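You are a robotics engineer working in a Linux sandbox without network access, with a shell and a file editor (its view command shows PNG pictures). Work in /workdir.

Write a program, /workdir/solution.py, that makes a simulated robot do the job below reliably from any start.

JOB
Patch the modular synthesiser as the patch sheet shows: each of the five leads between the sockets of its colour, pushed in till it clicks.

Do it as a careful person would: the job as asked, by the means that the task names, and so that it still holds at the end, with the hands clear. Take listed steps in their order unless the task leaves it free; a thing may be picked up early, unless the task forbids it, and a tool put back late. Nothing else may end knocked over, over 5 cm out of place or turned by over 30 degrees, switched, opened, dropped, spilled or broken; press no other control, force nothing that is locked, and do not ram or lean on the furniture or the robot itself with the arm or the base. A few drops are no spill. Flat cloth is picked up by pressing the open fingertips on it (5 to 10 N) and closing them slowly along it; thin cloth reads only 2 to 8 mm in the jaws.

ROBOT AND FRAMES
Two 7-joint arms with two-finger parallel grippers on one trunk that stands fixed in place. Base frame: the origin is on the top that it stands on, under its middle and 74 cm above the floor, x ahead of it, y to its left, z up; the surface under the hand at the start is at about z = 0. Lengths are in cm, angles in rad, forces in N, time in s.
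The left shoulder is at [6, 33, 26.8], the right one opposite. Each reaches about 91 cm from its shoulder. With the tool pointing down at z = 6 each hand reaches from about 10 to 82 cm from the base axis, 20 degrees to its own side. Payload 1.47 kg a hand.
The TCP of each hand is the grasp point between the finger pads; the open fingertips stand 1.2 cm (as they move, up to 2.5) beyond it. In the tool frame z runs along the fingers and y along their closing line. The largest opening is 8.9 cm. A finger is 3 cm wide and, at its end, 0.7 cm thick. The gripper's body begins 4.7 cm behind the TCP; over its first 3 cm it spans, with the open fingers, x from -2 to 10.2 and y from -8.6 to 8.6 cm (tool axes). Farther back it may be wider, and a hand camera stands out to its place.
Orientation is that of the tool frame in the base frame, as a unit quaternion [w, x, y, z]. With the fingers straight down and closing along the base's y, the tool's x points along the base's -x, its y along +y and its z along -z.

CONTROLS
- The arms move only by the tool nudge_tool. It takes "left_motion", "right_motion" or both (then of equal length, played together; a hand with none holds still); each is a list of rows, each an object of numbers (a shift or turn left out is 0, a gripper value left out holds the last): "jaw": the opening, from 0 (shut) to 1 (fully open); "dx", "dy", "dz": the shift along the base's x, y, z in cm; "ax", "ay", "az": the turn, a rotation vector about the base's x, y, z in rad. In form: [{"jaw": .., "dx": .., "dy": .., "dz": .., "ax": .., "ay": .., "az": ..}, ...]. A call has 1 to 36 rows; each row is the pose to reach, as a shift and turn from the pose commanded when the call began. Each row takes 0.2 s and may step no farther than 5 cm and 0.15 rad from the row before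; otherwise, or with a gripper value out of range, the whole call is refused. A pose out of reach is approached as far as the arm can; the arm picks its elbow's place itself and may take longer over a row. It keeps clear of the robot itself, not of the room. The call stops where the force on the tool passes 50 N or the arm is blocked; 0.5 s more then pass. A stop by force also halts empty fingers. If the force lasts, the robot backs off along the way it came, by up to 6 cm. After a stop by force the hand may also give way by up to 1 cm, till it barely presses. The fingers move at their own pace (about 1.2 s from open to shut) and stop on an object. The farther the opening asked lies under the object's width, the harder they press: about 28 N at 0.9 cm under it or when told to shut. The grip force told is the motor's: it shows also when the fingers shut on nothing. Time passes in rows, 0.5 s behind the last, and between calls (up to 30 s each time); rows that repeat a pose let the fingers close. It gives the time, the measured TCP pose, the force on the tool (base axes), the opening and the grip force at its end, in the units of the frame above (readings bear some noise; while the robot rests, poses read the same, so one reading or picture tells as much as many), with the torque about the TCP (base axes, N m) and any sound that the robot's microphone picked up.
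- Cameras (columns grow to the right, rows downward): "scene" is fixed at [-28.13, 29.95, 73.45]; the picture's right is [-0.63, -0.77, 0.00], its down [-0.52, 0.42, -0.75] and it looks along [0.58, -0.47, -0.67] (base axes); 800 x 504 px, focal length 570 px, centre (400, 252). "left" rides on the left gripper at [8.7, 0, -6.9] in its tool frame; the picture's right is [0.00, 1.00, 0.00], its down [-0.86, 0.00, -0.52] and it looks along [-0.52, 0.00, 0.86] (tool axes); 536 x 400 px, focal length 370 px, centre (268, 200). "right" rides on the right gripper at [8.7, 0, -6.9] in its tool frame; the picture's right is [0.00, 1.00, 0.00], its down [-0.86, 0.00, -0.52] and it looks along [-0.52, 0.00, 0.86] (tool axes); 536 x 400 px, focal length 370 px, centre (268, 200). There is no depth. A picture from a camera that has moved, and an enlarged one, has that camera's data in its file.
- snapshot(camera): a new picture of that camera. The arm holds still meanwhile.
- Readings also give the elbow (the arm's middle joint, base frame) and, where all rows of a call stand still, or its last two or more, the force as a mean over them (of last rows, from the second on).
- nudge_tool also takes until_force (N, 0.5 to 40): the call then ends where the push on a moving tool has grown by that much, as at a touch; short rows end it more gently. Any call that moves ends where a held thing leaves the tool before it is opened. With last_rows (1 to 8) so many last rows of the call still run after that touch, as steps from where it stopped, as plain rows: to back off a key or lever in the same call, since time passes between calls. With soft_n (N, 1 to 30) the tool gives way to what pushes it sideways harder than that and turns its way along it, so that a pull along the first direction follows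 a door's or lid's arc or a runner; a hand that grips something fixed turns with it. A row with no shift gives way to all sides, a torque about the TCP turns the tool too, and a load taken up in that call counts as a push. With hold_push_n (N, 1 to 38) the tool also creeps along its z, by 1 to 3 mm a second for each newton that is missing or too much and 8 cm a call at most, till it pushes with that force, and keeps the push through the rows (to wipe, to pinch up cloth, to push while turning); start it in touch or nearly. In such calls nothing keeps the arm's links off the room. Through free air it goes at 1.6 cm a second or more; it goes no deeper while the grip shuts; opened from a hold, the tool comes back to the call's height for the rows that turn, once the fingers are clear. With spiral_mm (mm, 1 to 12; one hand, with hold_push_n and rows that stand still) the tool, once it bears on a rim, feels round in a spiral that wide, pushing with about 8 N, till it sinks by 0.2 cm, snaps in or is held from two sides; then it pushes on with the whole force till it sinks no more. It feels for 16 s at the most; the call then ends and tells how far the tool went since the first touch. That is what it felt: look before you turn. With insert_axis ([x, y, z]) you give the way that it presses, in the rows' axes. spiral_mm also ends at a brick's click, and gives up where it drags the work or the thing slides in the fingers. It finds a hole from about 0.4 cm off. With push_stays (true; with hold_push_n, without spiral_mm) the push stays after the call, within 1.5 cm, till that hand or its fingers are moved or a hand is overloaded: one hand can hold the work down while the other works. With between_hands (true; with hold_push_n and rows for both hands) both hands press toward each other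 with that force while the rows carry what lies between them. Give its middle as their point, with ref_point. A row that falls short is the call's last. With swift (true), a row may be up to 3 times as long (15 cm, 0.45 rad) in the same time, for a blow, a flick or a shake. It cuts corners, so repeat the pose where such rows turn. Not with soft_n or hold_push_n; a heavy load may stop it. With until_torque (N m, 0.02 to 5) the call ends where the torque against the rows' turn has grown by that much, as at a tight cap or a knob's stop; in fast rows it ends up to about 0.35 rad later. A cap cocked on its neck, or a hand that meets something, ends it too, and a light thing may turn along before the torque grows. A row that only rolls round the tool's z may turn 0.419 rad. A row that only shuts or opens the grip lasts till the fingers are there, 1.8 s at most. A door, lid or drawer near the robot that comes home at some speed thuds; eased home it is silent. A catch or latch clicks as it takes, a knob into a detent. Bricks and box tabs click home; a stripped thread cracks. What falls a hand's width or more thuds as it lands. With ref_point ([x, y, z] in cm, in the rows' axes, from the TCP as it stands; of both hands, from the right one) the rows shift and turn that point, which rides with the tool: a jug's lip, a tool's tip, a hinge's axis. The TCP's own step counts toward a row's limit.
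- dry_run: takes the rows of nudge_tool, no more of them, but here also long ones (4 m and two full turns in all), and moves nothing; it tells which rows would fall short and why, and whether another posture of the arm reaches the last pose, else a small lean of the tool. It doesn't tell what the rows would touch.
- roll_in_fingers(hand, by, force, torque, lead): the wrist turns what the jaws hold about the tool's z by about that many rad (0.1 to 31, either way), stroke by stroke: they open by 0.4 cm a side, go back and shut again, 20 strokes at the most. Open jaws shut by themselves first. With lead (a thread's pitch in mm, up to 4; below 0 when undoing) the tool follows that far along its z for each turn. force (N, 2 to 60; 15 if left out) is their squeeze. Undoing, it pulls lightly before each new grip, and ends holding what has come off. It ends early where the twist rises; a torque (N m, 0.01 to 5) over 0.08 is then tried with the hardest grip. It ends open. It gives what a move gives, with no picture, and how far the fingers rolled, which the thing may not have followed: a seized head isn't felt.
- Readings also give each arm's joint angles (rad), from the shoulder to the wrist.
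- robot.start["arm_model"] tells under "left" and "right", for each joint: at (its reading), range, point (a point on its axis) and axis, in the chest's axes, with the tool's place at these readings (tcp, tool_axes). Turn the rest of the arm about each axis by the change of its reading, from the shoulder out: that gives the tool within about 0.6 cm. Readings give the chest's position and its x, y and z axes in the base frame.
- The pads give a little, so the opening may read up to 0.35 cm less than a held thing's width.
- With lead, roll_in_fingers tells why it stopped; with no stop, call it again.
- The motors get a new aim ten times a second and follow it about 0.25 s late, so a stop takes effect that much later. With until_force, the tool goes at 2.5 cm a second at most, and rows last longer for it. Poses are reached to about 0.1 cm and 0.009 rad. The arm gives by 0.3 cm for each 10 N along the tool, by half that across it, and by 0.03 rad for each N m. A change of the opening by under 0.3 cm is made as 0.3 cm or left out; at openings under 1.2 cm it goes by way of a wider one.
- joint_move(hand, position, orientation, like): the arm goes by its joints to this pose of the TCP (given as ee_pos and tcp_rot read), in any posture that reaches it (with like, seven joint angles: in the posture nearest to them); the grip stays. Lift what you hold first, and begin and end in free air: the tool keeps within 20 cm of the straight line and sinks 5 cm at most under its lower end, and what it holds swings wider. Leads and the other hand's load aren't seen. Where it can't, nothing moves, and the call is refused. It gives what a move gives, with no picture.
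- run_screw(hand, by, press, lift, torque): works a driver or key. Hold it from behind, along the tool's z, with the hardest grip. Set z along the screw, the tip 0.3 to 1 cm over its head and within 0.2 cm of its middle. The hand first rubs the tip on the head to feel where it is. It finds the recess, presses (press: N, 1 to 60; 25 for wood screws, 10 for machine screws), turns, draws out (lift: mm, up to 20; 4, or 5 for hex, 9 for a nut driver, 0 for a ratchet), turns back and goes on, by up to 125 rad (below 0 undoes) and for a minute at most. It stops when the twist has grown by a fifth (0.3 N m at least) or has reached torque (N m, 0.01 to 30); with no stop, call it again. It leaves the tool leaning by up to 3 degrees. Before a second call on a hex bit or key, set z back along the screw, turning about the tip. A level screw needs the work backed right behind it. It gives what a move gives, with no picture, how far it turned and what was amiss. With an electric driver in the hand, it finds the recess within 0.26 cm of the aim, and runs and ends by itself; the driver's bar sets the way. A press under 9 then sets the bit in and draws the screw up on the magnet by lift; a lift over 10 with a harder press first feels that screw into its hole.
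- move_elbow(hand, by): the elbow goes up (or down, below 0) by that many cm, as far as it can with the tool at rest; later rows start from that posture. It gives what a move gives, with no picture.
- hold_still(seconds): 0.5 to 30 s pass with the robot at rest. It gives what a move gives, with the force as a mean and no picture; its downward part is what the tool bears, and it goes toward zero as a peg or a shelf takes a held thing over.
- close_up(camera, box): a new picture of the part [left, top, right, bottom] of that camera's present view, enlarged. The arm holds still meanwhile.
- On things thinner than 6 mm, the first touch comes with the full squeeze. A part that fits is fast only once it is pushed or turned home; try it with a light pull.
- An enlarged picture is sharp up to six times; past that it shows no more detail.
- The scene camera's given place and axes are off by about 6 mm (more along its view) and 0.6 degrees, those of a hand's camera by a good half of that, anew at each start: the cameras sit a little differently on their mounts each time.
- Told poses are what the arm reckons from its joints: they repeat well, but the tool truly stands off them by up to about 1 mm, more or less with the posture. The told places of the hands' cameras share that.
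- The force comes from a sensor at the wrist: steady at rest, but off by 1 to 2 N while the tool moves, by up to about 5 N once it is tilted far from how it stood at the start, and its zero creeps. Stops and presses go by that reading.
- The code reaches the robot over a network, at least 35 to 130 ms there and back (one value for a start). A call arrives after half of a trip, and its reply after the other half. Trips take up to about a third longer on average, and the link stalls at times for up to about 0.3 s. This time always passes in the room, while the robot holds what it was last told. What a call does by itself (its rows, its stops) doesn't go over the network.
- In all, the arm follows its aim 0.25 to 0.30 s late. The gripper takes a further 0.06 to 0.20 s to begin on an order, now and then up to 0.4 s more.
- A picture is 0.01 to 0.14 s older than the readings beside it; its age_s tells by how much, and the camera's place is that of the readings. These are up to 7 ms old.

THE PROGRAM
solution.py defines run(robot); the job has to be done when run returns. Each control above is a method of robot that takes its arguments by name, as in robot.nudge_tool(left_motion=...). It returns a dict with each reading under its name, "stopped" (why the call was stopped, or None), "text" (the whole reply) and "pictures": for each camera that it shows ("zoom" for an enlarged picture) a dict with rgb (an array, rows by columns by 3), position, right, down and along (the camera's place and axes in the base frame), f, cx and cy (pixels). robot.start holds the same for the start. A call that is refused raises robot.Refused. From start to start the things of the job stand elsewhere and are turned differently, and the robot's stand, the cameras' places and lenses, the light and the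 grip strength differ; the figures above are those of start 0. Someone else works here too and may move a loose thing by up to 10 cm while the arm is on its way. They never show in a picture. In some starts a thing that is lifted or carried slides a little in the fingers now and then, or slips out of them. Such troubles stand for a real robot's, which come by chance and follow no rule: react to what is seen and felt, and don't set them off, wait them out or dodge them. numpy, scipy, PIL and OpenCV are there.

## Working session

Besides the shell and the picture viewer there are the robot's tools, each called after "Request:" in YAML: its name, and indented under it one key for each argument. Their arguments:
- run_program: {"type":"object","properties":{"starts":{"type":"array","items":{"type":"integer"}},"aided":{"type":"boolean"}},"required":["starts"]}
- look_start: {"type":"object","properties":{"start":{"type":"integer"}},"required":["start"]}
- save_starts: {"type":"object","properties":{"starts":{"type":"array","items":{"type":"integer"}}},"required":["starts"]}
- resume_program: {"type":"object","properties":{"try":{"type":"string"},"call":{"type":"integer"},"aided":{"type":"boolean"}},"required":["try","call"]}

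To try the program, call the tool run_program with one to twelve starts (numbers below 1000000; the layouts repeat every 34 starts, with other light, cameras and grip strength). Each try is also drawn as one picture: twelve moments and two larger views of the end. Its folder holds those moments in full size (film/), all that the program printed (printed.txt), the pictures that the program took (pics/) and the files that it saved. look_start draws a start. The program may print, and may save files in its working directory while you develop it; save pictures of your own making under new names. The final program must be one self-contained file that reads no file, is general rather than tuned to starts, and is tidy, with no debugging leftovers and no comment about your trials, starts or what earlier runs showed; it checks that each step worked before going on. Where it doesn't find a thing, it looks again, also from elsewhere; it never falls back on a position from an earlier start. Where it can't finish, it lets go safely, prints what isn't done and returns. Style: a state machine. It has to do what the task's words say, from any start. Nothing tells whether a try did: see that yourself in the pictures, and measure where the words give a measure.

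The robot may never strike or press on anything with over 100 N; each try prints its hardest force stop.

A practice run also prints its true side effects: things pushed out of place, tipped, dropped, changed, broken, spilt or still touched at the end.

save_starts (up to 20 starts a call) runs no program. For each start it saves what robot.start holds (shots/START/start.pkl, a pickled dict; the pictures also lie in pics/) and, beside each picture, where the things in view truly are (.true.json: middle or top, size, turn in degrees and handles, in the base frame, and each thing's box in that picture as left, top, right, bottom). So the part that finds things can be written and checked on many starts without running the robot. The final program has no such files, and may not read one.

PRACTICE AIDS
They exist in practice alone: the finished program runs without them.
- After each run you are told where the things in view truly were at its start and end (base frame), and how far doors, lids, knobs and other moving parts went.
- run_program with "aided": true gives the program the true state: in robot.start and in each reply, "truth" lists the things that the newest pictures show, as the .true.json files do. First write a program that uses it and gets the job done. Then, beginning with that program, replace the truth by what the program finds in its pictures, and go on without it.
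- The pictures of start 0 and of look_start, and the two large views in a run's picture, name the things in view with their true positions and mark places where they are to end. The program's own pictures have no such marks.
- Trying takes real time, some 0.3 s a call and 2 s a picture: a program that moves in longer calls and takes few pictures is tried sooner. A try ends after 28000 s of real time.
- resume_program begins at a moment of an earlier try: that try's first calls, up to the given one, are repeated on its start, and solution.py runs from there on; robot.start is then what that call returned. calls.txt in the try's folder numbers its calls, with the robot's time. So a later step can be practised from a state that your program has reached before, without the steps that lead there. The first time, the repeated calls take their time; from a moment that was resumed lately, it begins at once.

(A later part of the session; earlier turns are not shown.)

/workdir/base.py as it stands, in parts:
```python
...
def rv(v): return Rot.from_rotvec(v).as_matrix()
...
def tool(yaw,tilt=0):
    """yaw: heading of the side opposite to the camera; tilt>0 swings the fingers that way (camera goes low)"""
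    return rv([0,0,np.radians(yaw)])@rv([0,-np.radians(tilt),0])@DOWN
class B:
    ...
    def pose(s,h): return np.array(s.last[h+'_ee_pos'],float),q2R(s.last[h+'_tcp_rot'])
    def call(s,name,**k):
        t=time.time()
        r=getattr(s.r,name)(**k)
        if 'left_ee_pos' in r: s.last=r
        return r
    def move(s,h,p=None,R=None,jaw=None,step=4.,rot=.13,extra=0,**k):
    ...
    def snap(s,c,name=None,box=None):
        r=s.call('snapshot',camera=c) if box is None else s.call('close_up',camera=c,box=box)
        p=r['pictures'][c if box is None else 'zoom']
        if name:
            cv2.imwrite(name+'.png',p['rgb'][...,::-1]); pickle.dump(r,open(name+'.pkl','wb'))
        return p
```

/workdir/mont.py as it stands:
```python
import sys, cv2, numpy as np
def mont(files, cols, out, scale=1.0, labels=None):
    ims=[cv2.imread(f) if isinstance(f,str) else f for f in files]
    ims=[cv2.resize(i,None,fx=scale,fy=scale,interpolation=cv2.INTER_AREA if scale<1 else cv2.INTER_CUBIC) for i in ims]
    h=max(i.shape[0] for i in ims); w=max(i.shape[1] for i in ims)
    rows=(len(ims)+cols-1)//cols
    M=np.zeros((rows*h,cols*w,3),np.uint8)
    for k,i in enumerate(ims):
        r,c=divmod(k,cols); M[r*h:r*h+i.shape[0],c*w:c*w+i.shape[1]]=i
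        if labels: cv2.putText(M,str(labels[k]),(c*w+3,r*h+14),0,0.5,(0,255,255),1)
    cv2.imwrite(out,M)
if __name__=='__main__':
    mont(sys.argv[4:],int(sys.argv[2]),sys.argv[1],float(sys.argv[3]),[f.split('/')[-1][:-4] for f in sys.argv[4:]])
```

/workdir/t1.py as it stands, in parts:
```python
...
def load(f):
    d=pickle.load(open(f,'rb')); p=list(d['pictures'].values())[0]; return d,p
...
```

View /workdir/tmp/m.png

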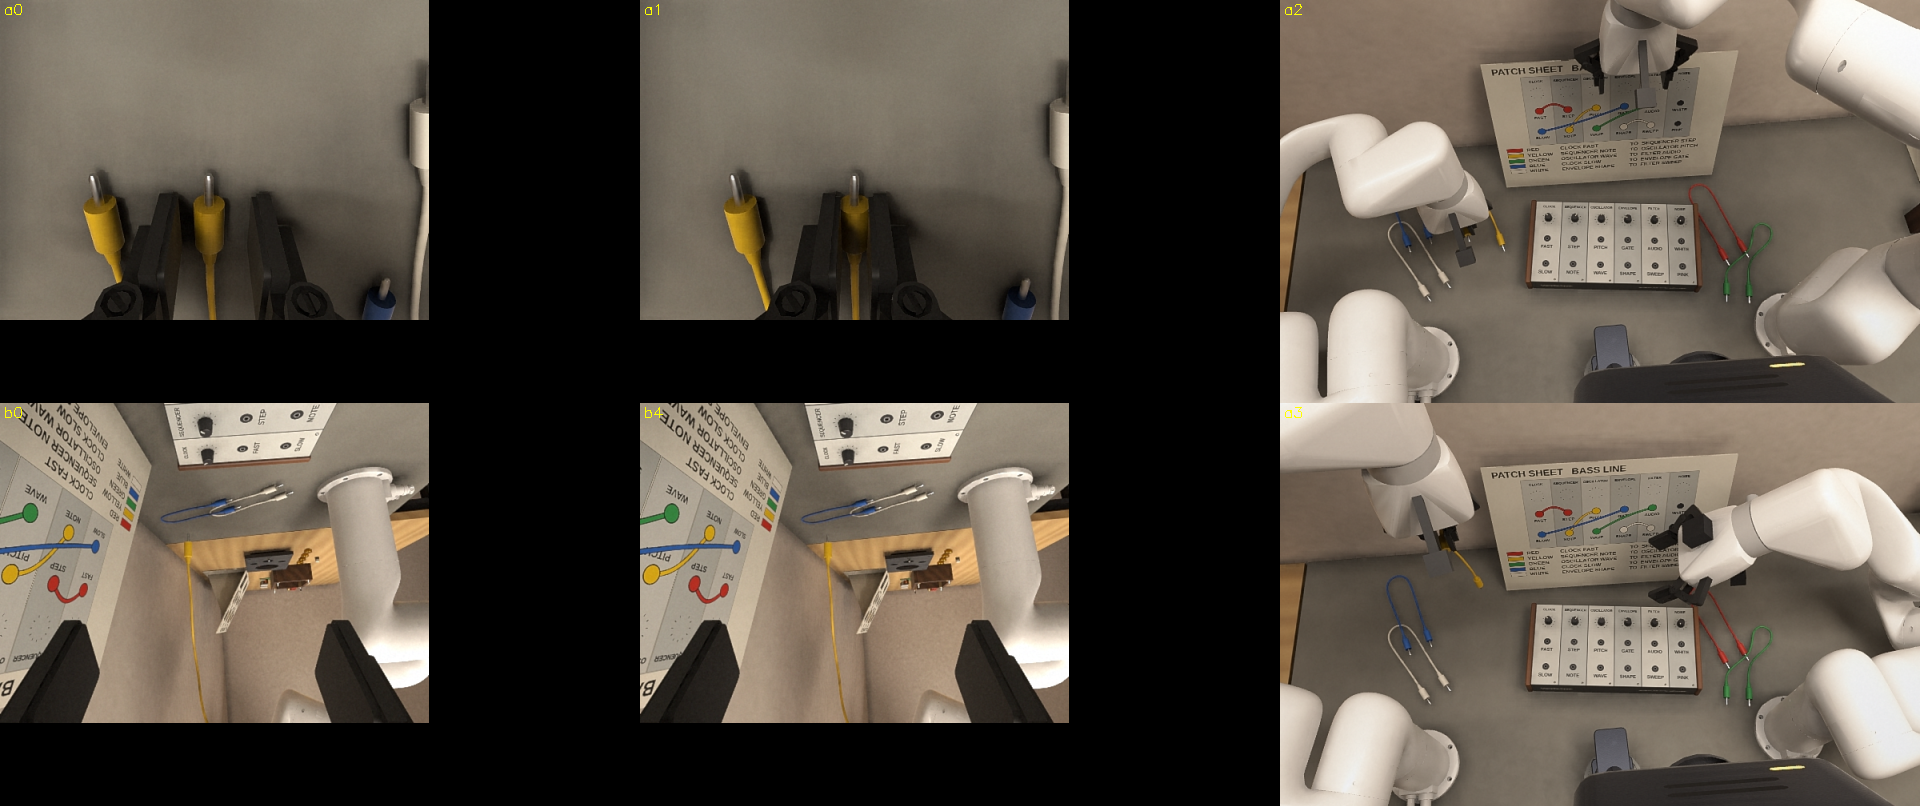

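View /workdir/runs/005_start5/film.png

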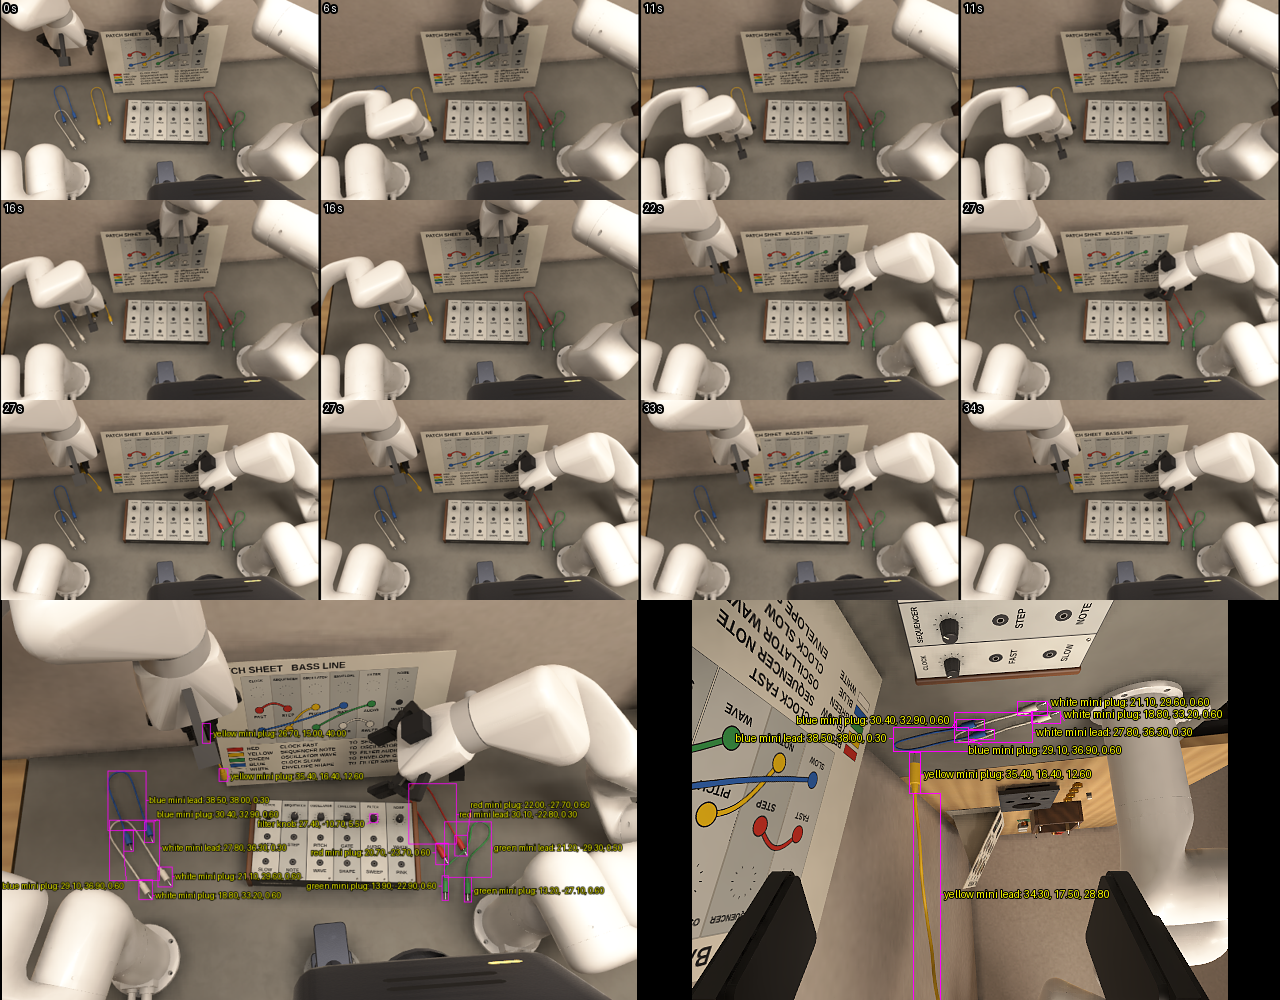

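```bash
cd /workdir; cat > kin.py <<'E'
class Kin:
    def __init__(s,m,chest):
        s.at=np.array(m['at']); s.lo,s.hi=np.array(m['range']).T
        s.pt=np.array(m['point'])+chest; s.ax=np.array(m['axis']); s.ax/=np.linalg.norm(s.ax,axis=1)[:,None]
        s.tcp=np.array(m['tcp'])+chest; s.R=np.array(m['tool_axes']).T
        s.K=np.array([np.cross(np.eye(3),a) for a in s.ax]); s.K2=s.K@s.K
    def fk(s,q):
        d=q-s.at; E=np.eye(3)+np.sin(d)[:,None,None]*s.K+(1-np.cos(d))[:,None,None]*s.K2
        R=np.eye(3); t=np.zeros(3); P=np.empty((7,3)); A=np.empty((7,3))
        for i in range(7):
            P[i]=R@s.pt[i]+t; A[i]=R@s.ax[i]; R=R@E[i]; t=P[i]-R@s.pt[i]
        return R@s.tcp+t,R@s.R,P,A
    def ik(s,p,R,q,it=30):
        q=np.array(q,float)
        for _ in range(it):
            p0,R0,P,A=s.fk(q)
            e=np.r_[(p-p0)/30,Rot.from_matrix(R@R0.T).as_rotvec()]
            if np.abs(e).max()<1e-3: return q,True
            J=np.vstack([np.cross(A,p0-P).T/30,A.T])
            e*=min(1,.3/np.linalg.norm(e))
            w=np.ones(7)
            for _ in range(2):
                dq=w*(J.T@np.linalg.solve((J*w)@J.T+1e-4*np.eye(6),e))
                out=(q+dq>s.hi)|(q+dq<s.lo)
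                if not out.any(): break
                w[out]=0
            q=np.clip(q+dq,s.lo,s.hi)
        return q,False
    def path(s,p,R,q):
        p0,R0,_,_=s.fk(np.array(q)); w=Rot.from_matrix(R@R0.T).as_rotvec(); n=int(max(np.linalg.norm(p-p0)/3,np.linalg.norm(w)/.1))+1
        for i in range(1,n+1): q,ok=s.ik(p0+(p-p0)*i/n,rv(w*i/n)@R0,q)
        return q,ok
E
cat > t2.py <<'E'
exec(open('base.py').read()); exec(open('kin.py').read())
d=pickle.load(open('shots/5/start.pkl','rb'))
K={h:Kin(d['arm_model'][h],np.array(d['chest position'])) for h in('left','right')}
for h,seq in(('left',[([27,23.4,10],tool(13),[1.16,-0.93,-0.87,2.97,-0.78,1.05,-1.91]),([20,22,4],tool(13),[1.41,-1.36,-1.32,3.16,-1.33,1.36,-1.49]),([27.1,23.5,12],tool(13),[1.49,-1.39,-1.06,2.89,-1.04,1.52,-1.64]),([27.1,20,42],tool(13),[1.79,-0.98,-0.52,2.04,-0.47,1.98,-1.64])]),
   ('right',[([28,-8,30],tool(0),[0.69,-0.5,0.13,2.3,0.06,1.34,-2.35]),([22,-8,25],tool(0,30),[0.76,-0.91,0.5,2.75,-0.1,1.01,-1.97]),([30,-8,25],tool(0,-20),[0.71,-0.21,-0.04,2.18,0.2,1.45,-2.53])])):
    q=d[h+'_joint angles']
    for p,R,qq in seq:
        t=time.time(); q2,ok=K[h].path(np.array(p,float),R,q); print(q2,ok,np.array(qq),K[h].fk(np.array(qq))[0],time.time()-t); q=qq
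for h in K:
    p,R,P,A=K[h].fk(np.zeros(7)); print(p,R,P,A)
import glob
for s in range(40):
    d=pickle.load(open(f'shots/{s}/start.pkl','rb')); print(s,np.array(d['left_joint angles']),np.array(d['right_joint angles']),np.array(d['left_tcp_rot']),np.array(d['right_tcp_rot']))
E
python3 t2.py
```

```text
[ 1.16 -0.94 -0.87  2.97 -0.79  1.05 -1.91] True [ 1.16 -0.93 -0.87  2.97 -0.78  1.05 -1.91] [26.92 23.39  9.93] 0.004800319671630859
[ 1.42 -1.44 -1.37  3.15 -1.37  1.43 -1.48] True [ 1.41 -1.36 -1.32  3.16 -1.33  1.36 -1.49] [19.93 21.99  4.04] 0.0021789073944091797
[ 1.5  -1.41 -1.07  2.89 -1.05  1.54 -1.63] True [ 1.49 -1.39 -1.06  2.89 -1.04  1.52 -1.64] [27.17 23.6  12.  ] 0.001863241195678711
[ 1.79 -0.99 -0.53  2.04 -0.47  1.98 -1.63] True [ 1.79 -0.98 -0.52  2.04 -0.47  1.98 -1.64] [26.88 19.93 41.95] 0.004797458648681641
[ 0.69 -0.5   0.13  2.3   0.06  1.34 -2.35] True [ 0.69 -0.5   0.13  2.3   0.06  1.34 -2.35] [28.03 -7.92 29.98] 0.0018944740295410156
[ 0.75 -0.92  0.51  2.75 -0.09  1.01 -1.97] True [ 0.76 -0.91  0.5   2.75 -0.1   1.01 -1.97] [22.11 -8.2  24.89] 0.0026619434356689453
[ 0.7  -0.21 -0.03  2.18  0.21  1.45 -2.53] True [ 0.71 -0.21 -0.04  2.18  0.2   1.45 -2.53] [29.96 -7.99 25.05] 0.0038597583770751953
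[ -4.08  33.01 115.06] [[-1. -0.  0.]
 [ 0. -1.  0.]
 [ 0.  0.  1.]] [[  6.01  33.    26.82]
 [  6.01  33.    26.82]
 [  6.02  33.    56.12]
 [ 11.26  33.01  56.13]
 [  3.52  33.    90.38]
 [  3.52  33.    90.38]
 [ -4.08  33.   100.08]] [[ 0.  0. -1.]
 [-0.  1.  0.]
 [ 0.  0. -1.]
 [ 0.  1.  0.]
 [-0. -0. -1.]
 [ 0.  1. -0.]
 [-0. -0. -1.]]
[ -4.09 -33.   115.06] [[-1. -0. -0.]
 [ 0. -1. -0.]
 [-0. -0.  1.]] [[  6.01 -33.    26.82]
 [  6.01 -33.    26.82]
 [  6.01 -33.    56.12]
 [ 11.26 -33.    56.13]
 [  3.51 -32.99  90.38]
 [  3.51 -32.99  90.38]
 [ -4.09 -33.   100.08]] [[ 0.  0.  1.]
 [-0.  1.  0.]
 [-0. -0.  1.]
 [ 0.  1. -0.]
 [-0.  0.  1.]
 [ 0.  1. -0.]
 [-0. -0.  1.]]
0 [ 0.67 -0.03  0.12  1.92  0.    1.25 -2.35] [-0.91 -0.7   0.41  2.22  0.26  1.58  2.56] [ 0. -0.  1.  0.] [0. 0. 1. 0.]
1 [ 0.71 -0.26 -0.06  1.91 -0.01  1.49 -2.49] [ 1.07 -0.59 -0.42  2.17 -0.23  1.52 -2.41] [0. 0. 1. 0.] [0. 0. 1. 0.]
2 [ 1.14 -1.01 -0.8   2.26 -0.66  1.69 -2.6 ] [ 0.72 -0.02  0.07  1.85  0.    1.32 -2.35] [-0.  0.  1.  0.] [0. 0. 1. 0.]
3 [ 1.19 -0.91 -0.62  2.17 -0.48  1.76 -2.46] [ 0.72  0.01  0.09  1.85 -0.    1.28 -2.33] [ 0. -0.  1.  0.] [0. 0. 1. 0.]
4 [ 1.38 -0.93 -0.78  2.1  -0.61  1.76 -2.43] [ 0.81 -0.26 -0.14  1.95 -0.04  1.45 -2.46] [-0.  0.  1.  0.] [0. 0. 1. 0.]
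5 [ 1.42 -0.8  -0.8   2.2  -0.55  1.57 -2.34] [ 0.63 -0.19  0.05  1.92  0.01  1.41 -2.46] [ 0.  0.  1. -0.] [ 0.  0.  1. -0.]
6 [ 0.83 -0.25 -0.15  1.99 -0.04  1.4  -2.46] [ 1.33 -0.68 -0.78  2.2  -0.46  1.47 -2.42] [0. 0. 1. 0.] [0. 0. 1. 0.]
7 [ 0.72  0.02  0.1   1.83 -0.    1.29 -2.32] [-1.48 -0.26 -0.01  1.92 -0.    1.48  1.66] [ 0. -0.  1.  0.] [0. 0. 1. 0.]
8 [ 0.76 -0.53 -0.2   2.13 -0.1   1.54 -2.56] [ 1.05 -0.44 -0.38  2.05 -0.16  1.5  -2.43] [-0. -0.  1.  0.] [ 0. -0.  1.  0.]
9 [ 0.7  -0.23 -0.04  1.89 -0.01  1.49 -2.48] [ 1.41 -0.51 -0.89  2.23 -0.4   1.27 -2.42] [ 0. -0.  1.  0.] [-0.  0.  1.  0.]
10 [ 0.7  -0.19 -0.23  2.06 -0.04  1.27 -2.65] [ 1.39 -0.56 -0.84  2.19 -0.42  1.37 -2.42] [0. 0. 1. 0.] [ 0. -0.  1.  0.]
11 [ 1.07 -0.45 -0.41  2.17 -0.18  1.39 -2.41] [ 1.35 -0.65 -0.82  2.25 -0.46  1.39 -2.41] [0. 0. 1. 0.] [0. 0. 1. 0.]
12 [-1.52 -0.26 -0.02  2.15 -0.01  1.25  1.6 ] [ 0.76  0.02  0.06  1.64 -0.    1.49 -2.33] [0. 0. 1. 0.] [ 0. -0.  1.  0.]
13 [ 1.03 -0.44 -0.37  2.06 -0.15  1.49 -2.43] [ 1.07 -0.43 -0.41  2.13 -0.17  1.41 -2.41] [0. 0. 1. 0.] [0. 0. 1. 0.]
14 [ 0.84 -0.34 -0.2   1.98 -0.07  1.49 -2.48] [ 1.38 -0.58 -0.87  2.28 -0.45  1.29 -2.41] [ 0. -0.  1.  0.] [0. 0. 1. 0.]
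15 [ 1.25 -0.6  -0.83  2.2  -0.44  1.39 -2.53] [ 0.81 -0.26 -0.15  2.21 -0.04  1.19 -2.46] [ 0. -0.  1.  0.] [0. 0. 1. 0.]
16 [ 1.42 -0.69 -0.89  2.29 -0.53  1.36 -2.36] [ 0.67 -0.18  0.02  2.12  0.    1.21 -2.46] [0. 0. 1. 0.] [ 0. -0.  1.  0.]
17 [ 1.09 -0.36 -0.39  1.98 -0.14  1.5  -2.42] [ 1.34 -0.67 -0.8   2.23 -0.47  1.44 -2.41] [0. 0. 1. 0.] [0. 0. 1. 0.]
18 [ 1.06 -0.48 -0.39  2.07 -0.18  1.52 -2.43] [ 1.09 -0.46 -0.44  2.2  -0.19  1.37 -2.4 ] [-0.  0.  1.  0.] [ 0. -0.  1.  0.]
19 [-1.52 -0.26 -0.03  1.94 -0.01  1.46  1.6 ] [ 0.81  0.13  0.08  1.68 -0.01  1.34 -2.24] [0. 0. 1. 0.] [0. 0. 1. 0.]
20 [ 0.79  0.07  0.07  1.67 -0.01  1.4  -2.29] [-1.43 -0.26 -0.05  2.19 -0.01  1.2   1.67] [0. 0. 1. 0.] [0. 0. 1. 0.]
21 [ 0.84 -0.27 -0.17  1.98 -0.04  1.42 -2.46] [ 1.08 -0.58 -0.43  2.15 -0.23  1.52 -2.41] [ 0.  0.  1. -0.] [0. 0. 1. 0.]
22 [ 1.07 -0.4  -0.4   2.15 -0.15  1.36 -2.41] [ 1.39 -0.58 -0.81  2.13 -0.41  1.44 -2.42] [ 0. -0.  1.  0.] [0. 0. 1. 0.]
23 [ 1.1  -0.68 -0.44  2.21 -0.27  1.57 -2.4 ] [ 0.64 -0.21  0.03  1.94  0.01  1.41 -2.47] [0. 0. 1. 0.] [0. 0. 1. 0.]
24 [ 0.72 -0.05  0.05  1.98  0.    1.21 -2.38] [-1.48 -0.27 -0.01  2.1  -0.    1.31  1.65] [0. 0. 1. 0.] [0. 0. 1. 0.]
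25 [ 1.34 -0.72 -0.72  2.08 -0.45  1.63 -2.42] [ 0.67 -0.19  0.01  2.08  0.    1.25 -2.46] [ 0. -0.  1.  0.] [0. 0. 1. 0.]
26 [ 0.65 -0.26  0.    2.06  0.    1.33 -2.49] [ 1.08 -0.62 -0.44  2.21 -0.25  1.52 -2.41] [ 0. -0.  1.  0.] [0. 0. 1. 0.]
27 [-1.49 -0.26 -0.04  1.91 -0.01  1.49  1.61] [ 0.74  0.12  0.15  1.64 -0.02  1.38 -2.25] [0. 0. 1. 0.] [0. 0. 1. 0.]
28 [ 0.73 -0.24 -0.07  2.12 -0.02  1.26 -2.47] [ 1.37 -0.62 -0.81  2.17 -0.43  1.44 -2.42] [ 0. -0.  1.  0.] [0. 0. 1. 0.]
29 [ 0.92 -0.53 -0.75  2.29 -0.36  1.27 -2.79] [ 0.76 -0.25 -0.11  2.21 -0.03  1.18 -2.48] [0. 0. 1. 0.] [0. 0. 1. 0.]
30 [ 1.13 -0.8  -0.62  2.18 -0.43  1.65 -2.51] [ 0.73 -0.02  0.06  1.81  0.    1.35 -2.35] [0. 0. 1. 0.] [ 0. -0.  1.  0.]
31 [ 1.06 -0.38 -0.39  2.13 -0.14  1.37 -2.41] [ 1.37 -0.61 -0.79  2.13 -0.42  1.48 -2.42] [ 0. -0.  1.  0.] [0. 0. 1. 0.]
32 [ 1.07 -0.43 -0.41  2.18 -0.17  1.36 -2.41] [ 1.04 -0.74 -0.4   2.21 -0.27  1.63 -2.43] [-0.  0.  1.  0.] [ 0. -0.  1.  0.]
33 [ 0.72  0.02  0.1   1.8  -0.    1.32 -2.32] [-0.91 -0.6   0.35  2.21  0.19  1.5   2.5 ] [-0.  0.  1.  0.] [ 0. -0.  1.  0.]
34 [ 0.76 -0.09  0.19  1.74  0.02  1.49 -2.19] [-0.88 -0.6   0.35  2.21  0.19  1.5   2.54] [ 0. -0.  1. -0.] [ 0. -0.  1.  0.]
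35 [ 0.87 -0.31 -0.21  2.02 -0.06  1.42 -2.46] [ 1.06 -0.52 -0.41  2.21 -0.21  1.42 -2.42] [ 0. -0.  1.  0.] [0. 0. 1. 0.]
36 [-1.49 -0.27  0.04  2.09  0.01  1.32  1.69] [ 0.67 -0.09  0.07  1.96  0.01  1.28 -2.4 ] [ 0. -0.  1.  0.] [0. 0. 1. 0.]
37 [ 0.73 -0.72 -0.41  2.2  -0.27  1.62 -2.74] [ 0.82 -0.16  0.09  2.1   0.02  1.21 -2.24] [0. 0. 1. 0.] [0. 0. 1. 0.]
38 [ 1.39 -0.89 -0.76  2.21 -0.57  1.65 -2.34] [ 0.73 -0.22 -0.06  2.11 -0.02  1.25 -2.46] [0. 0. 1. 0.] [ 0. -0.  1. -0.]
39 [ 1.38 -0.81 -0.74  2.13 -0.52  1.66 -2.37] [ 0.8  -0.29 -0.14  2.06 -0.04  1.37 -2.48] [0. 0. 1. 0.] [0. 0. 1. 0.]
```

```bash
cd /workdir; cat > e3.py <<'E'
def plugs(r,c): return [t for t in r.get('truth',[]) if t['name']==c+' mini plug']
def show(r,c):
    for t in plugs(r,c): print('    plug',t['centre'],t['yaw'],t['tilt'])
def catch(b,h,c,yaw,name):
    b.call('hold_still',seconds=3); b.snap('scene',name+'s'); show(b.last,c)
    r=b.call('snapshot',camera=h); show(r,c)
    t=min(plugs(r,c),key=lambda t:t['centre'][2]); C=np.array(t['centre'])+[0,0,.2]
    R=tool(yaw,20); p=C-R@[-.2,0,2.2]; back=-np.array([np.cos(np.radians(yaw)),np.sin(np.radians(yaw)),0])
    b.move(h,p+6*back,R,jaw=.45); b.snap(h,name+'0')
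    b.move(h,p,R,step=2); b.snap(h,name+'1')
    b.move(h,jaw=0,extra=4); b.snap(h,name+'2'); r=b.call('snapshot',camera=h); show(r,c)
    t=min(plugs(r,c),key=lambda t:t['centre'][2]); print('in hand',R.T@(np.array(t['centre'])-b.pose(h)[0]))
def run(robot):
    b=B(robot); t=time.time()
    b.move('right',[20,-14,32],tool(35,20),jaw=.45)
    b.move('left',[27,23.4,10],tool(13,0),jaw=.3)
    b.move('left',[27.1,23.5,2.65])
    b.move('left',jaw=0,extra=4)
    b.move('left',[25,20,52])
    b.move('left',[20,7,53],tool(-35))
    catch(b,'right','yellow',35,'a')
    b.move('right',b.cmd['right'][0]+[0,-3,12])
    b.move('left',jaw=.45,extra=4); b.snap('scene','rel')
    b.move('left',[18,17,52]); b.move('right',[22,-6,42]); b.move('left',[18,14,32],tool(-35,20))
    catch(b,'left','yellow',-35,'b')
    b.snap('scene','both')
    print(time.time()-t)
E
cat base.py e3.py > solution.py
```

```text
(no output)
```

Request:
run_program:
  starts: [5]
  aided: true

```text
start 5: the program ran to its end; ended at 37 s after 33 calls; force stops 0; side effects: mini yellow b is still touched; mini yellow lead is still touched; picture: runs/006_start5/film.png
truly, at the start (base frame, cm): red mini lead middle [30.1, -22.8, 0.3]; red mini plug middle [20.7, -23.7, 0.6], turned -72.0 degrees; red mini plug middle [22.0, -27.7, 0.6], turned -72.0 degrees; yellow mini lead middle [36.2, 23.4, 0.3]; yellow mini plug middle [26.7, 23.4, 0.6], turned -77.0 degrees; yellow mini plug middle [27.6, 19.3, 0.6], turned -77.0 degrees; green mini lead middle [21.2, -29.3, 0.5]; green mini plug middle [13.9, -22.9, 0.6], turned -100.0 degrees; green mini plug middle [13.2, -27.1, 0.6], turned -100.0 degrees; blue mini lead middle [38.5, 38.0, 0.3]; blue mini plug middle [29.1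, 36.9, 0.6], turned -70.0 degrees; blue mini plug middle [30.4, 32.9, 0.6], turned -70.0 degrees; white mini lead middle [27.8, 36.3, 0.3]; white mini plug middle [18.8, 33.2, 0.6], turned -58.0 degrees; white mini plug middle [21.1, 29.6, 0.6], turned -58.0 degrees; patch sheet middle [44.0, -3.7, 14.7], turned -91.0 degrees
truly, at the end (base frame, cm): red mini lead middle [30.1, -22.8, 0.3]; red mini plug middle [20.7, -23.7, 0.6], turned -72.0 degrees; red mini plug middle [22.0, -27.7, 0.6], turned -72.0 degrees; yellow mini lead middle [19.7, -3.5, 41.6]; yellow mini plug middle [19.8, -4.6, 27.9], turned -25.0 degrees; yellow mini plug middle [22.6, -5.6, 39.9], turned 58.0 degrees; green mini lead middle [21.2, -29.3, 0.5]; green mini plug middle [13.9, -22.9, 0.6], turned -100.0 degrees; green mini plug middle [13.2, -27.1, 0.6], turned -100.0 degrees; blue mini lead middle [38.5, 38.0, 0.3]; blue mini plug middle [29.1, 36.9, 0.6], turned -70.0 degrees; blue mini plug middle [30.4, 32.9, 0.6], turned -70.0 degrees; white mini lead middle [27.8, 36.3, 0.3]; white mini plug middle [18.8, 33.2, 0.6], turned -58.0 degrees; white mini plug middle [21.1, 29.6, 0.6], turned -58.0 degrees; envelope knob middle [28.0, -5.7, 5.5], turned to 70.0 degrees (shut 0.0, open 300.0)
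truly, parts that move: noise knob turns from 0 (shut) to 300 (open) degrees: 0 at the start, 0 to 0 on the way, 0 at the end; clock knob turns from 0 (shut) to 300 (open) degrees: 110 at the start, 110 to 110 on the way, 110 at the end; oscillator knob turns from 0 (shut) to 300 (open) degrees: 150 at the start, 150 to 150 on the way, 150 at the end; envelope knob turns from 0 (shut) to 300 (open) degrees: 70 at the start, 70 to 70 on the way, 70 at the end
.2] w 2.64 None []
move left [27.1  23.5   2.65] got [27.08 23.51  2.71] q [ 1.28 -0.56 -1.16  3.01 -0.98  0.63 -1.84] F [0.2, 0.1, 0.1] w 2.64 None []
move left [27.1  23.5   2.65] got [27.07 23.47  2.7 ] q [ 1.28 -0.56 -1.16  3.01 -0.98  0.63 -1.84] F [-0.2, 0.1, 0.1] w 1.15 None []
move left [25. 20. 52.] got [24.99 20.01 52.04] q [ 1.37 -0.65 -0.34  1.66 -0.23  2.1  -1.93] F [-0.3, 0.2, -0.4] w 1.15 None []
move left [20.  7. 53.] got [19.97  6.99 53.  ] q [ 1.69 -0.41 -0.36  1.49 -0.16  2.03 -2.47] F [-0.3, 0.1, -0.1] w 1.15 None []
    plug [19.7, 7.2, 50.9] -127.0 93
    plug [27.0, 2.3, 23.2] 60.0 3
    plug [19.7, 7.2, 50.9] -127.0 93
    plug [27.0, 2.3, 23.2] 60.0 3
move right [21.31 -1.68 25.4 ] got [21.32 -1.73 25.44] q [ 0.94 -0.69  0.25  2.65 -0.03  0.87 -2.58] F [0.1, -0.2, 0.3] w 4.03 None []
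move right [26.23  1.76 25.4 ] got [26.31  1.73 25.4 ] q [ 0.88 -0.48  0.22  2.52 -0.08  0.78 -2.62] F [0.3, -0.2, 0.0] w 4.03 None []
move right [26.23  1.76 25.4 ] got [26.3   1.7  25.38] q [ 0.88 -0.48  0.22  2.52 -0.08  0.78 -2.62] F [0.1, -0.3, -0.1] w 1.15 None []
    plug [19.7, 7.2, 50.9] -127.0 93
    plug [26.9, 2.2, 23.3] 58.0 4
in hand [-0.02  0.07  2.22]
move right [26.23 -1.24 37.4 ] got [26.21 -1.29 37.43] q [ 0.87 -0.61  0.16  2.27 -0.05  1.16 -2.72] F [0.5, -0.2, 0.0] w 1.15 None []
move left [20.  7. 53.] got [19.98  7.03 53.  ] q [ 1.69 -0.41 -0.36  1.49 -0.16  2.03 -2.48] F [0.2, 0.2, -0.2] w 3.96 None []
move left [18. 17. 52.] got [18.   16.99 51.96] q [ 1.65 -0.72 -0.27  1.71 -0.21  2.13 -2.42] F [0.0, 0.1, -0.1] w 3.96 None []
move right [22. -6. 42.] got [22.   -6.03 41.93] q [ 0.9  -0.78  0.15  2.23 -0.03  1.36 -2.73] F [0.0, -0.4, -0.4] w 1.15 None []
move left [18. 14. 32.] got [17.93 14.01 32.01] q [ 1.59 -1.24 -0.17  2.67 -0.44  1.49 -2.25] F [0.0, 0.4, 0.3] w 3.96 None []
    plug [16.6, -2.6, 27.7] -23.0 4
    plug [22.6, -5.6, 39.9] 58.0 4
    plug [16.6, -2.6, 27.7] -23.0 4
    plug [22.6, -5.6, 39.9] 58.0 4
move left [10.91  1.38 29.9 ] got [10.89  1.34 29.89] q [ 1.69 -0.73 -0.06  2.53 -0.36  1.18 -2.  ] F [0.3, 0.3, -0.1] w 3.96 None []
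move left [15.83 -2.06 29.9 ] got [15.91 -2.08 29.9 ] q [ 1.64 -0.6  -0.17  2.45 -0.41  1.09 -2.11] F [-0.2, 0.4, -0.1] w 3.96 None []
move left [15.83 -2.06 29.9 ] got [15.82 -2.05 29.9 ] q [ 1.64 -0.6  -0.16  2.45 -0.41  1.09 -2.1 ] F [-0.2, 0.2, 0.1] w 0.0 None []
    plug [19.8, -4.6, 27.9] -25.0 5
    plug [22.6, -5.6, 39.9] 58.0 4
in hand [-3.75  0.19  3.49]
78.71217560768127
```

```bash
cd /workdir/runs; cd $(ls -d 0* | tail -1); pwd; tail -3 calls.txt; python3 ../../mont.py ../../tmp/m.png 4 0.65 a0.png a1.png a2.png as.png b0.png b1.png b2.png bs.png rel.png both.png
```

```text
/workdir/runs/006_start5
31 37.4 s snapshot
32 37.4 s snapshot
33 37.5 s snapshot
```

View /workdir/tmp/m.png

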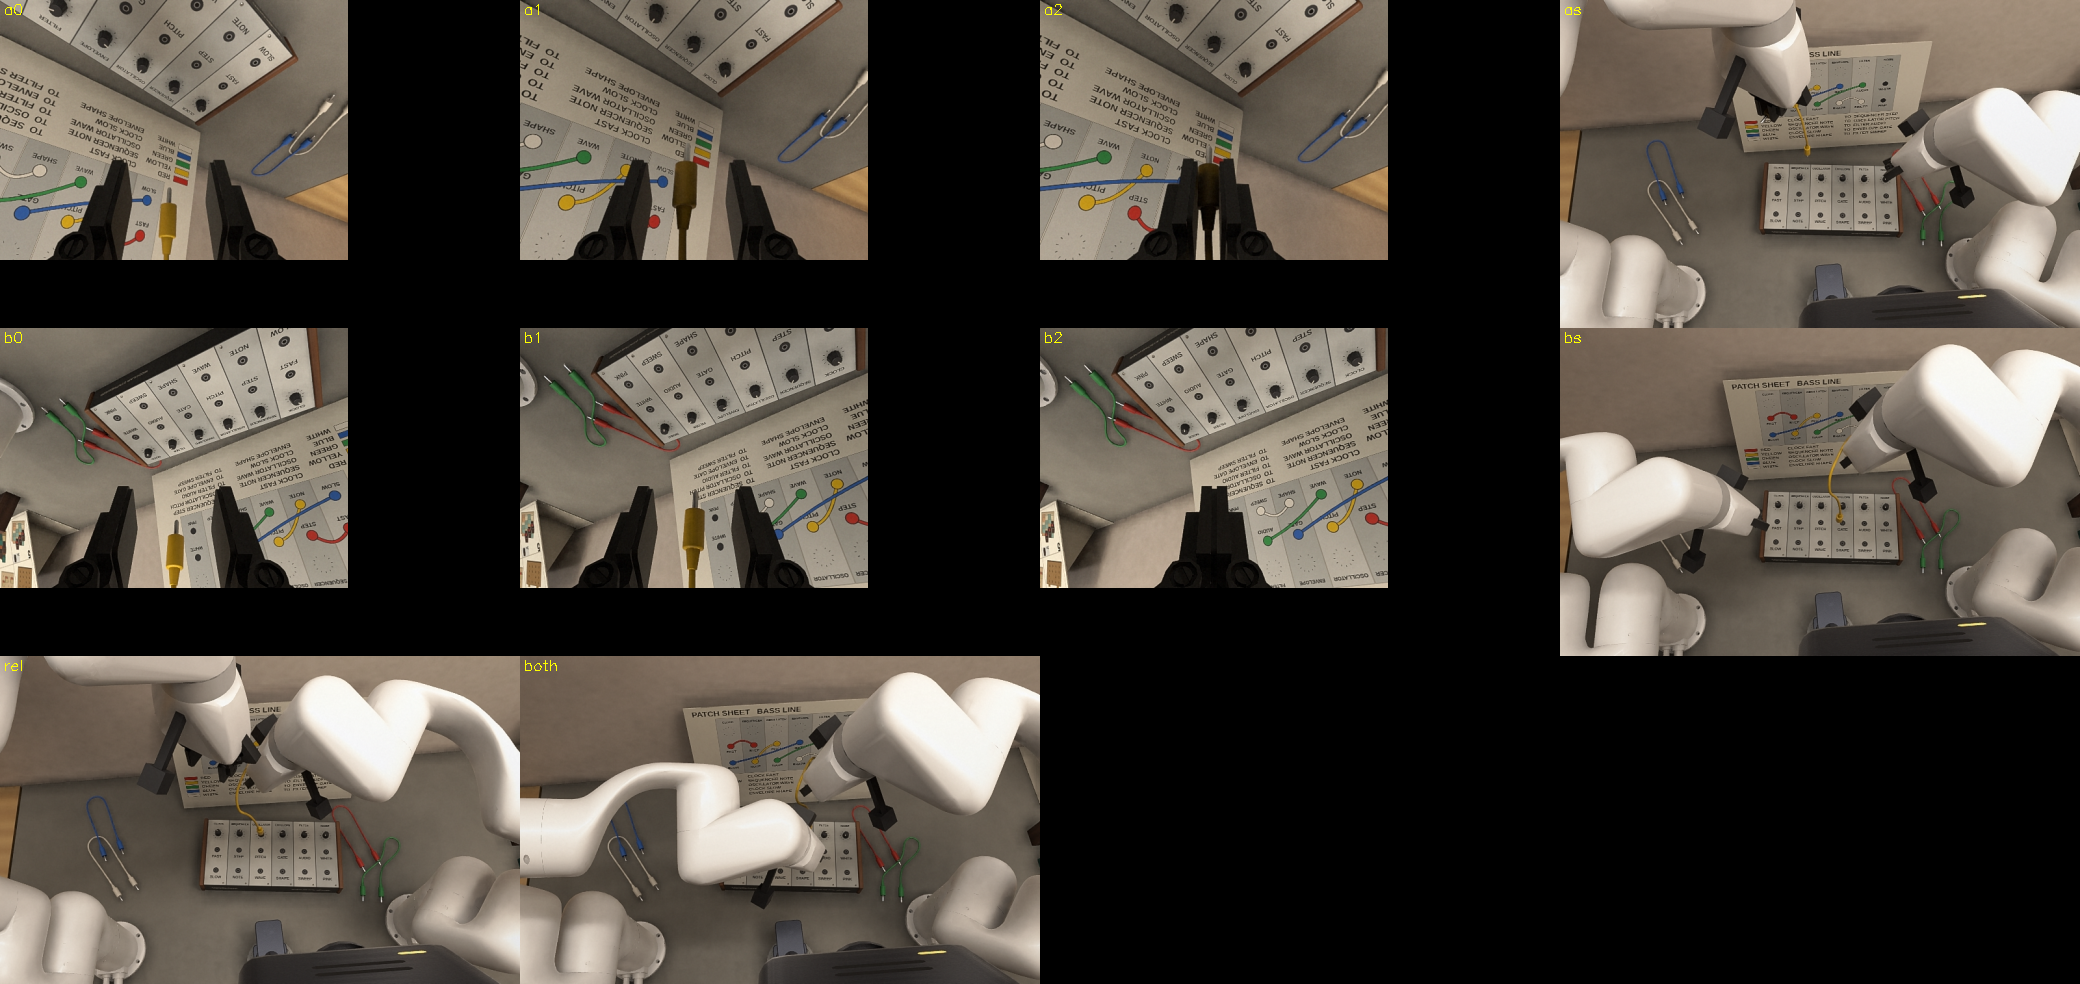

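```bash
cd /workdir; cat > e4.py <<'E'
def plugs(r,c): return [t for t in r.get('truth',[]) if t['name']==c+' mini plug']
def show(r,c):
    for t in plugs(r,c): print('    plug',t['centre'],t['yaw'],t['tilt'])
def extra(r): print([l for l in r['text'].split('\n') if not l.startswith(('left_','right_','chest','time')) and 'allow a turn' not in l], r['right_ee_pos'], r['right_wrist_force'], r['right_moment'])
def run(robot):
    b=B(robot); t=time.time()
    b.move('left',[14,10,32],jaw=.3)
    b.move('left',[27,22,18],tool(-80,20))
    R=b.cmd['right'][1]
    tip=np.array([-.02,.07,2.22])+R.T@[0,0,-2.3]
    S=np.array([24.7,-.4,4.8])
    b.move('right',[24,-10,34]); b.move('right',[16,-14,16]);
    b.move('right',S+[0,0,4]-R@tip); b.move('right',S+[0,0,.6]-R@tip)
    b.snap('right','r0'); show(b.last,'yellow'); b.snap('right','r0z',[208,180,328,300]); b.snap('scene','s0'); b.snap('left','l0')
    r=b.move('right',S+[0,0,-1.6]-R@tip,step=.1,until_force=3); extra(r)
    b.snap('right','r1z',[208,180,328,300]); show(b.last,'yellow')
    r=b.call('nudge_tool',right_motion=[{}]*5,hold_push_n=20,spiral_mm=5,insert_axis=[0,0,-1]); extra(r)
    b.snap('right','r2z',[208,180,328,300]); show(b.last,'yellow')
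    print(time.time()-t)
E
cat base.py e4.py > solution.py
```

```text
(no output)
```

Request:
resume_program:
  try: "runs/006_start5"
  call: 33
  aided: true

```text
start 5: the program ran to its end; ended at 54 s after 14 calls; force stops 0; side effects: mini yellow b is still touched; picture: runs/007_start5/film.png
truly, at the start (base frame, cm): red mini lead middle [30.1, -22.8, 0.3]; red mini plug middle [20.7, -23.7, 0.6], turned -72.0 degrees; red mini plug middle [22.0, -27.7, 0.6], turned -72.0 degrees; yellow mini lead middle [36.2, 23.4, 0.3]; yellow mini plug middle [26.7, 23.4, 0.6], turned -77.0 degrees; yellow mini plug middle [27.6, 19.3, 0.6], turned -77.0 degrees; green mini lead middle [21.2, -29.3, 0.5]; green mini plug middle [13.9, -22.9, 0.6], turned -100.0 degrees; green mini plug middle [13.2, -27.1, 0.6], turned -100.0 degrees; blue mini lead middle [38.5, 38.0, 0.3]; blue mini plug middle [29.1, 36.9, 0.6], turned -70.0 degrees; blue mini plug middle [30.4, 32.9, 0.6], turned -70.0 degrees; white mini lead middle [27.8, 36.3, 0.3]; white mini plug middle [18.8, 33.2, 0.6], turned -58.0 degrees; white mini plug middle [21.1, 29.6, 0.6], turned -58.0 degrees; patch sheet middle [44.0, -3.7, 14.7], turned -91.0 degrees
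truly, at the end (base frame, cm): red mini lead middle [30.1, -22.8, 0.3]; red mini plug middle [20.7, -23.7, 0.6], turned -72.0 degrees; red mini plug middle [22.0, -27.7, 0.6], turned -72.0 degrees; yellow mini lead middle [19.4, 2.5, 9.9]; yellow mini plug middle [14.8, -4.3, 1.4], turned -30.0 degrees; yellow mini plug middle [24.6, -0.3, 5.7], turned 59.0 degrees; green mini lead middle [21.2, -29.3, 0.5]; green mini plug middle [13.9, -22.9, 0.6], turned -100.0 degrees; green mini plug middle [13.2, -27.1, 0.6], turned -100.0 degrees; blue mini lead middle [38.5, 38.0, 0.3]; blue mini plug middle [29.1, 36.9, 0.6], turned -70.0 degrees; blue mini plug middle [30.4, 32.9, 0.6], turned -70.0 degrees; white mini lead middle [27.8, 36.3, 0.3]; white mini plug middle [18.8, 33.2, 0.6], turned -58.0 degrees; white mini plug middle [21.1, 29.6, 0.6], turned -58.0 degrees; oscillator knob middle [28.6, -0.8, 5.5], turned to 150.0 degrees (shut 0.0, open 300.0)
truly, parts that move: noise knob turns from 0 (shut) to 300 (open) degrees: 0 at the start, 0 to 0 on the way, 0 at the end; clock knob turns from 0 (shut) to 300 (open) degrees: 110 at the start, 110 to 110 on the way, 110 at the end; oscillator knob turns from 0 (shut) to 300 (open) degrees: 150 at the start, 150 to 150 on the way, 150 at the end; envelope knob turns from 0 (shut) to 300 (open) degrees: 70 at the start, 70 to 70 on the way, 70 at the end; filter knob turns from 0 (shut) to 300 (open) degrees: 220 at the start, 220 to 220 on the way, 220 at the end
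.0, 26.82]
chest axes: [[1.0, -0.0001, 0.0], [0.0001, 1.0, 0.0], [0.0, 0.0, 1.0]]
move right [ 24. -10.  34.] got [ 23.96 -10.    34.05] q [ 0.89 -0.94  0.07  2.55 -0.05  1.2  -2.8 ] F [0.0, -0.2, -0.1] w 1.15 None []
move right [ 16. -14.  16.] got [ 15.97 -13.93  16.03] q [ 1.91 -1.56 -0.58  3.11 -0.92  1.49 -1.84] F [0.2, -0.2, -0.4] w 1.15 None []
move right [24.1  -0.9  13.18] got [24.17 -0.9  13.19] q [ 2.31 -0.91 -1.17  2.7  -1.32  1.05 -1.71] F [0.4, 0.4, -0.2] w 1.15 None []
move right [24.1  -0.9   9.78] got [24.06 -0.97  9.77] q [ 2.37 -0.86 -1.31  2.72 -1.44  0.97 -1.63] F [0.2, -0.1, -0.1] w 1.15 None []
move right [24.1  -0.9   7.58] got [24.11 -0.76  9.12] q [ 2.4  -0.84 -1.34  2.72 -1.46  0.95 -1.61] F [0.3, 1.1, 0.1] w 1.15 stopped in row 9 (right hand): the force on the tool changed by as much as was asked; the commanded pose now lies on the row's line, as far along as the tool got []
time: 49.9
left_ee_pos: [25.82, 20.81, 19.33]
left_tcp_rot: [0.137, 0.604, 0.778, -0.105]
left_wrist_force: [0.0, 0.0, -0.1]
left_moment: [0.0, 0.01, 0.0]
left_grip_width: 2.69
left_grip_force: 0.1
left_joint angles: [1.646, -2.021, -0.871, 2.89, -1.023, 1.827, -3.063]
left_elbow: [12.08, 60.51, 17.11]
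right_ee_pos: [24.11, -0.76, 9.12]
right_tcp_rot: [0.167, -0.295, 0.939, 0.053]
right_wrist_force: [0.3, 1.1, 0.1]
right_moment: [0.05, 0.02, 0.01]
right_grip_width: 1.15
right_grip_force: 27.7
right_joint angles: [2.395, -0.841, -1.34, 2.717, -1.457, 0.946, -1.613]
right_elbow: [24.91, -43.6, 47.19]
right joints allow a turn about the tool's z of: [4.887, -1.396]
chest position: [0.01, -0.0, 26.82]
chest axes: [[1.0, 0.0, 0.0], [0.0, 1.0, 0.0], [0.0, 0.0, 1.0]]
stopped in row 9 (right hand): the force on the tool changed by as much as was asked; the commanded pose now lies on the row's line, as far along as the tool got
["stopped in row 9 (right hand): the force on the tool changed by as much as was asked; the commanded pose now lies on the row's line, as far along as the tool got"] [24.11, -0.76, 9.12] [0.3, 1.1, 0.1] [0.05, 0.02, 0.01]
    plug [14.9, -4.4, 1.5] -32.0 50
    plug [24.7, -0.3, 7.0] 58.0 4
['the right tool went since the first touch: [-0.19, -0.14, -1.21]', 'heard: snap', 'stopped in row 5 (right hand): it sank and bears again, or is held from two sides; the commanded pose is now the measured one'] [23.97, -0.87, 7.76] [0.5, -0.2, 0.8] [0.02, 0.01, 0.01]
    plug [14.8, -4.3, 1.4] -30.0 56
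    plug [24.6, -0.3, 5.7] 59.0 0
32.228177309036255
```

```bash
cd /workdir/runs; cd $(ls -d 0* | tail -1); pwd; tail -3 calls.txt; python3 ../../mont.py ../../tmp/m.png 3 0.8 r0.png l0.png s0.png r0z.png r1z.png r2z.png
```

```text
/workdir/runs/007_start5
45 49.9 s close_up
46 53.8 s nudge_tool
47 53.8 s close_up
```

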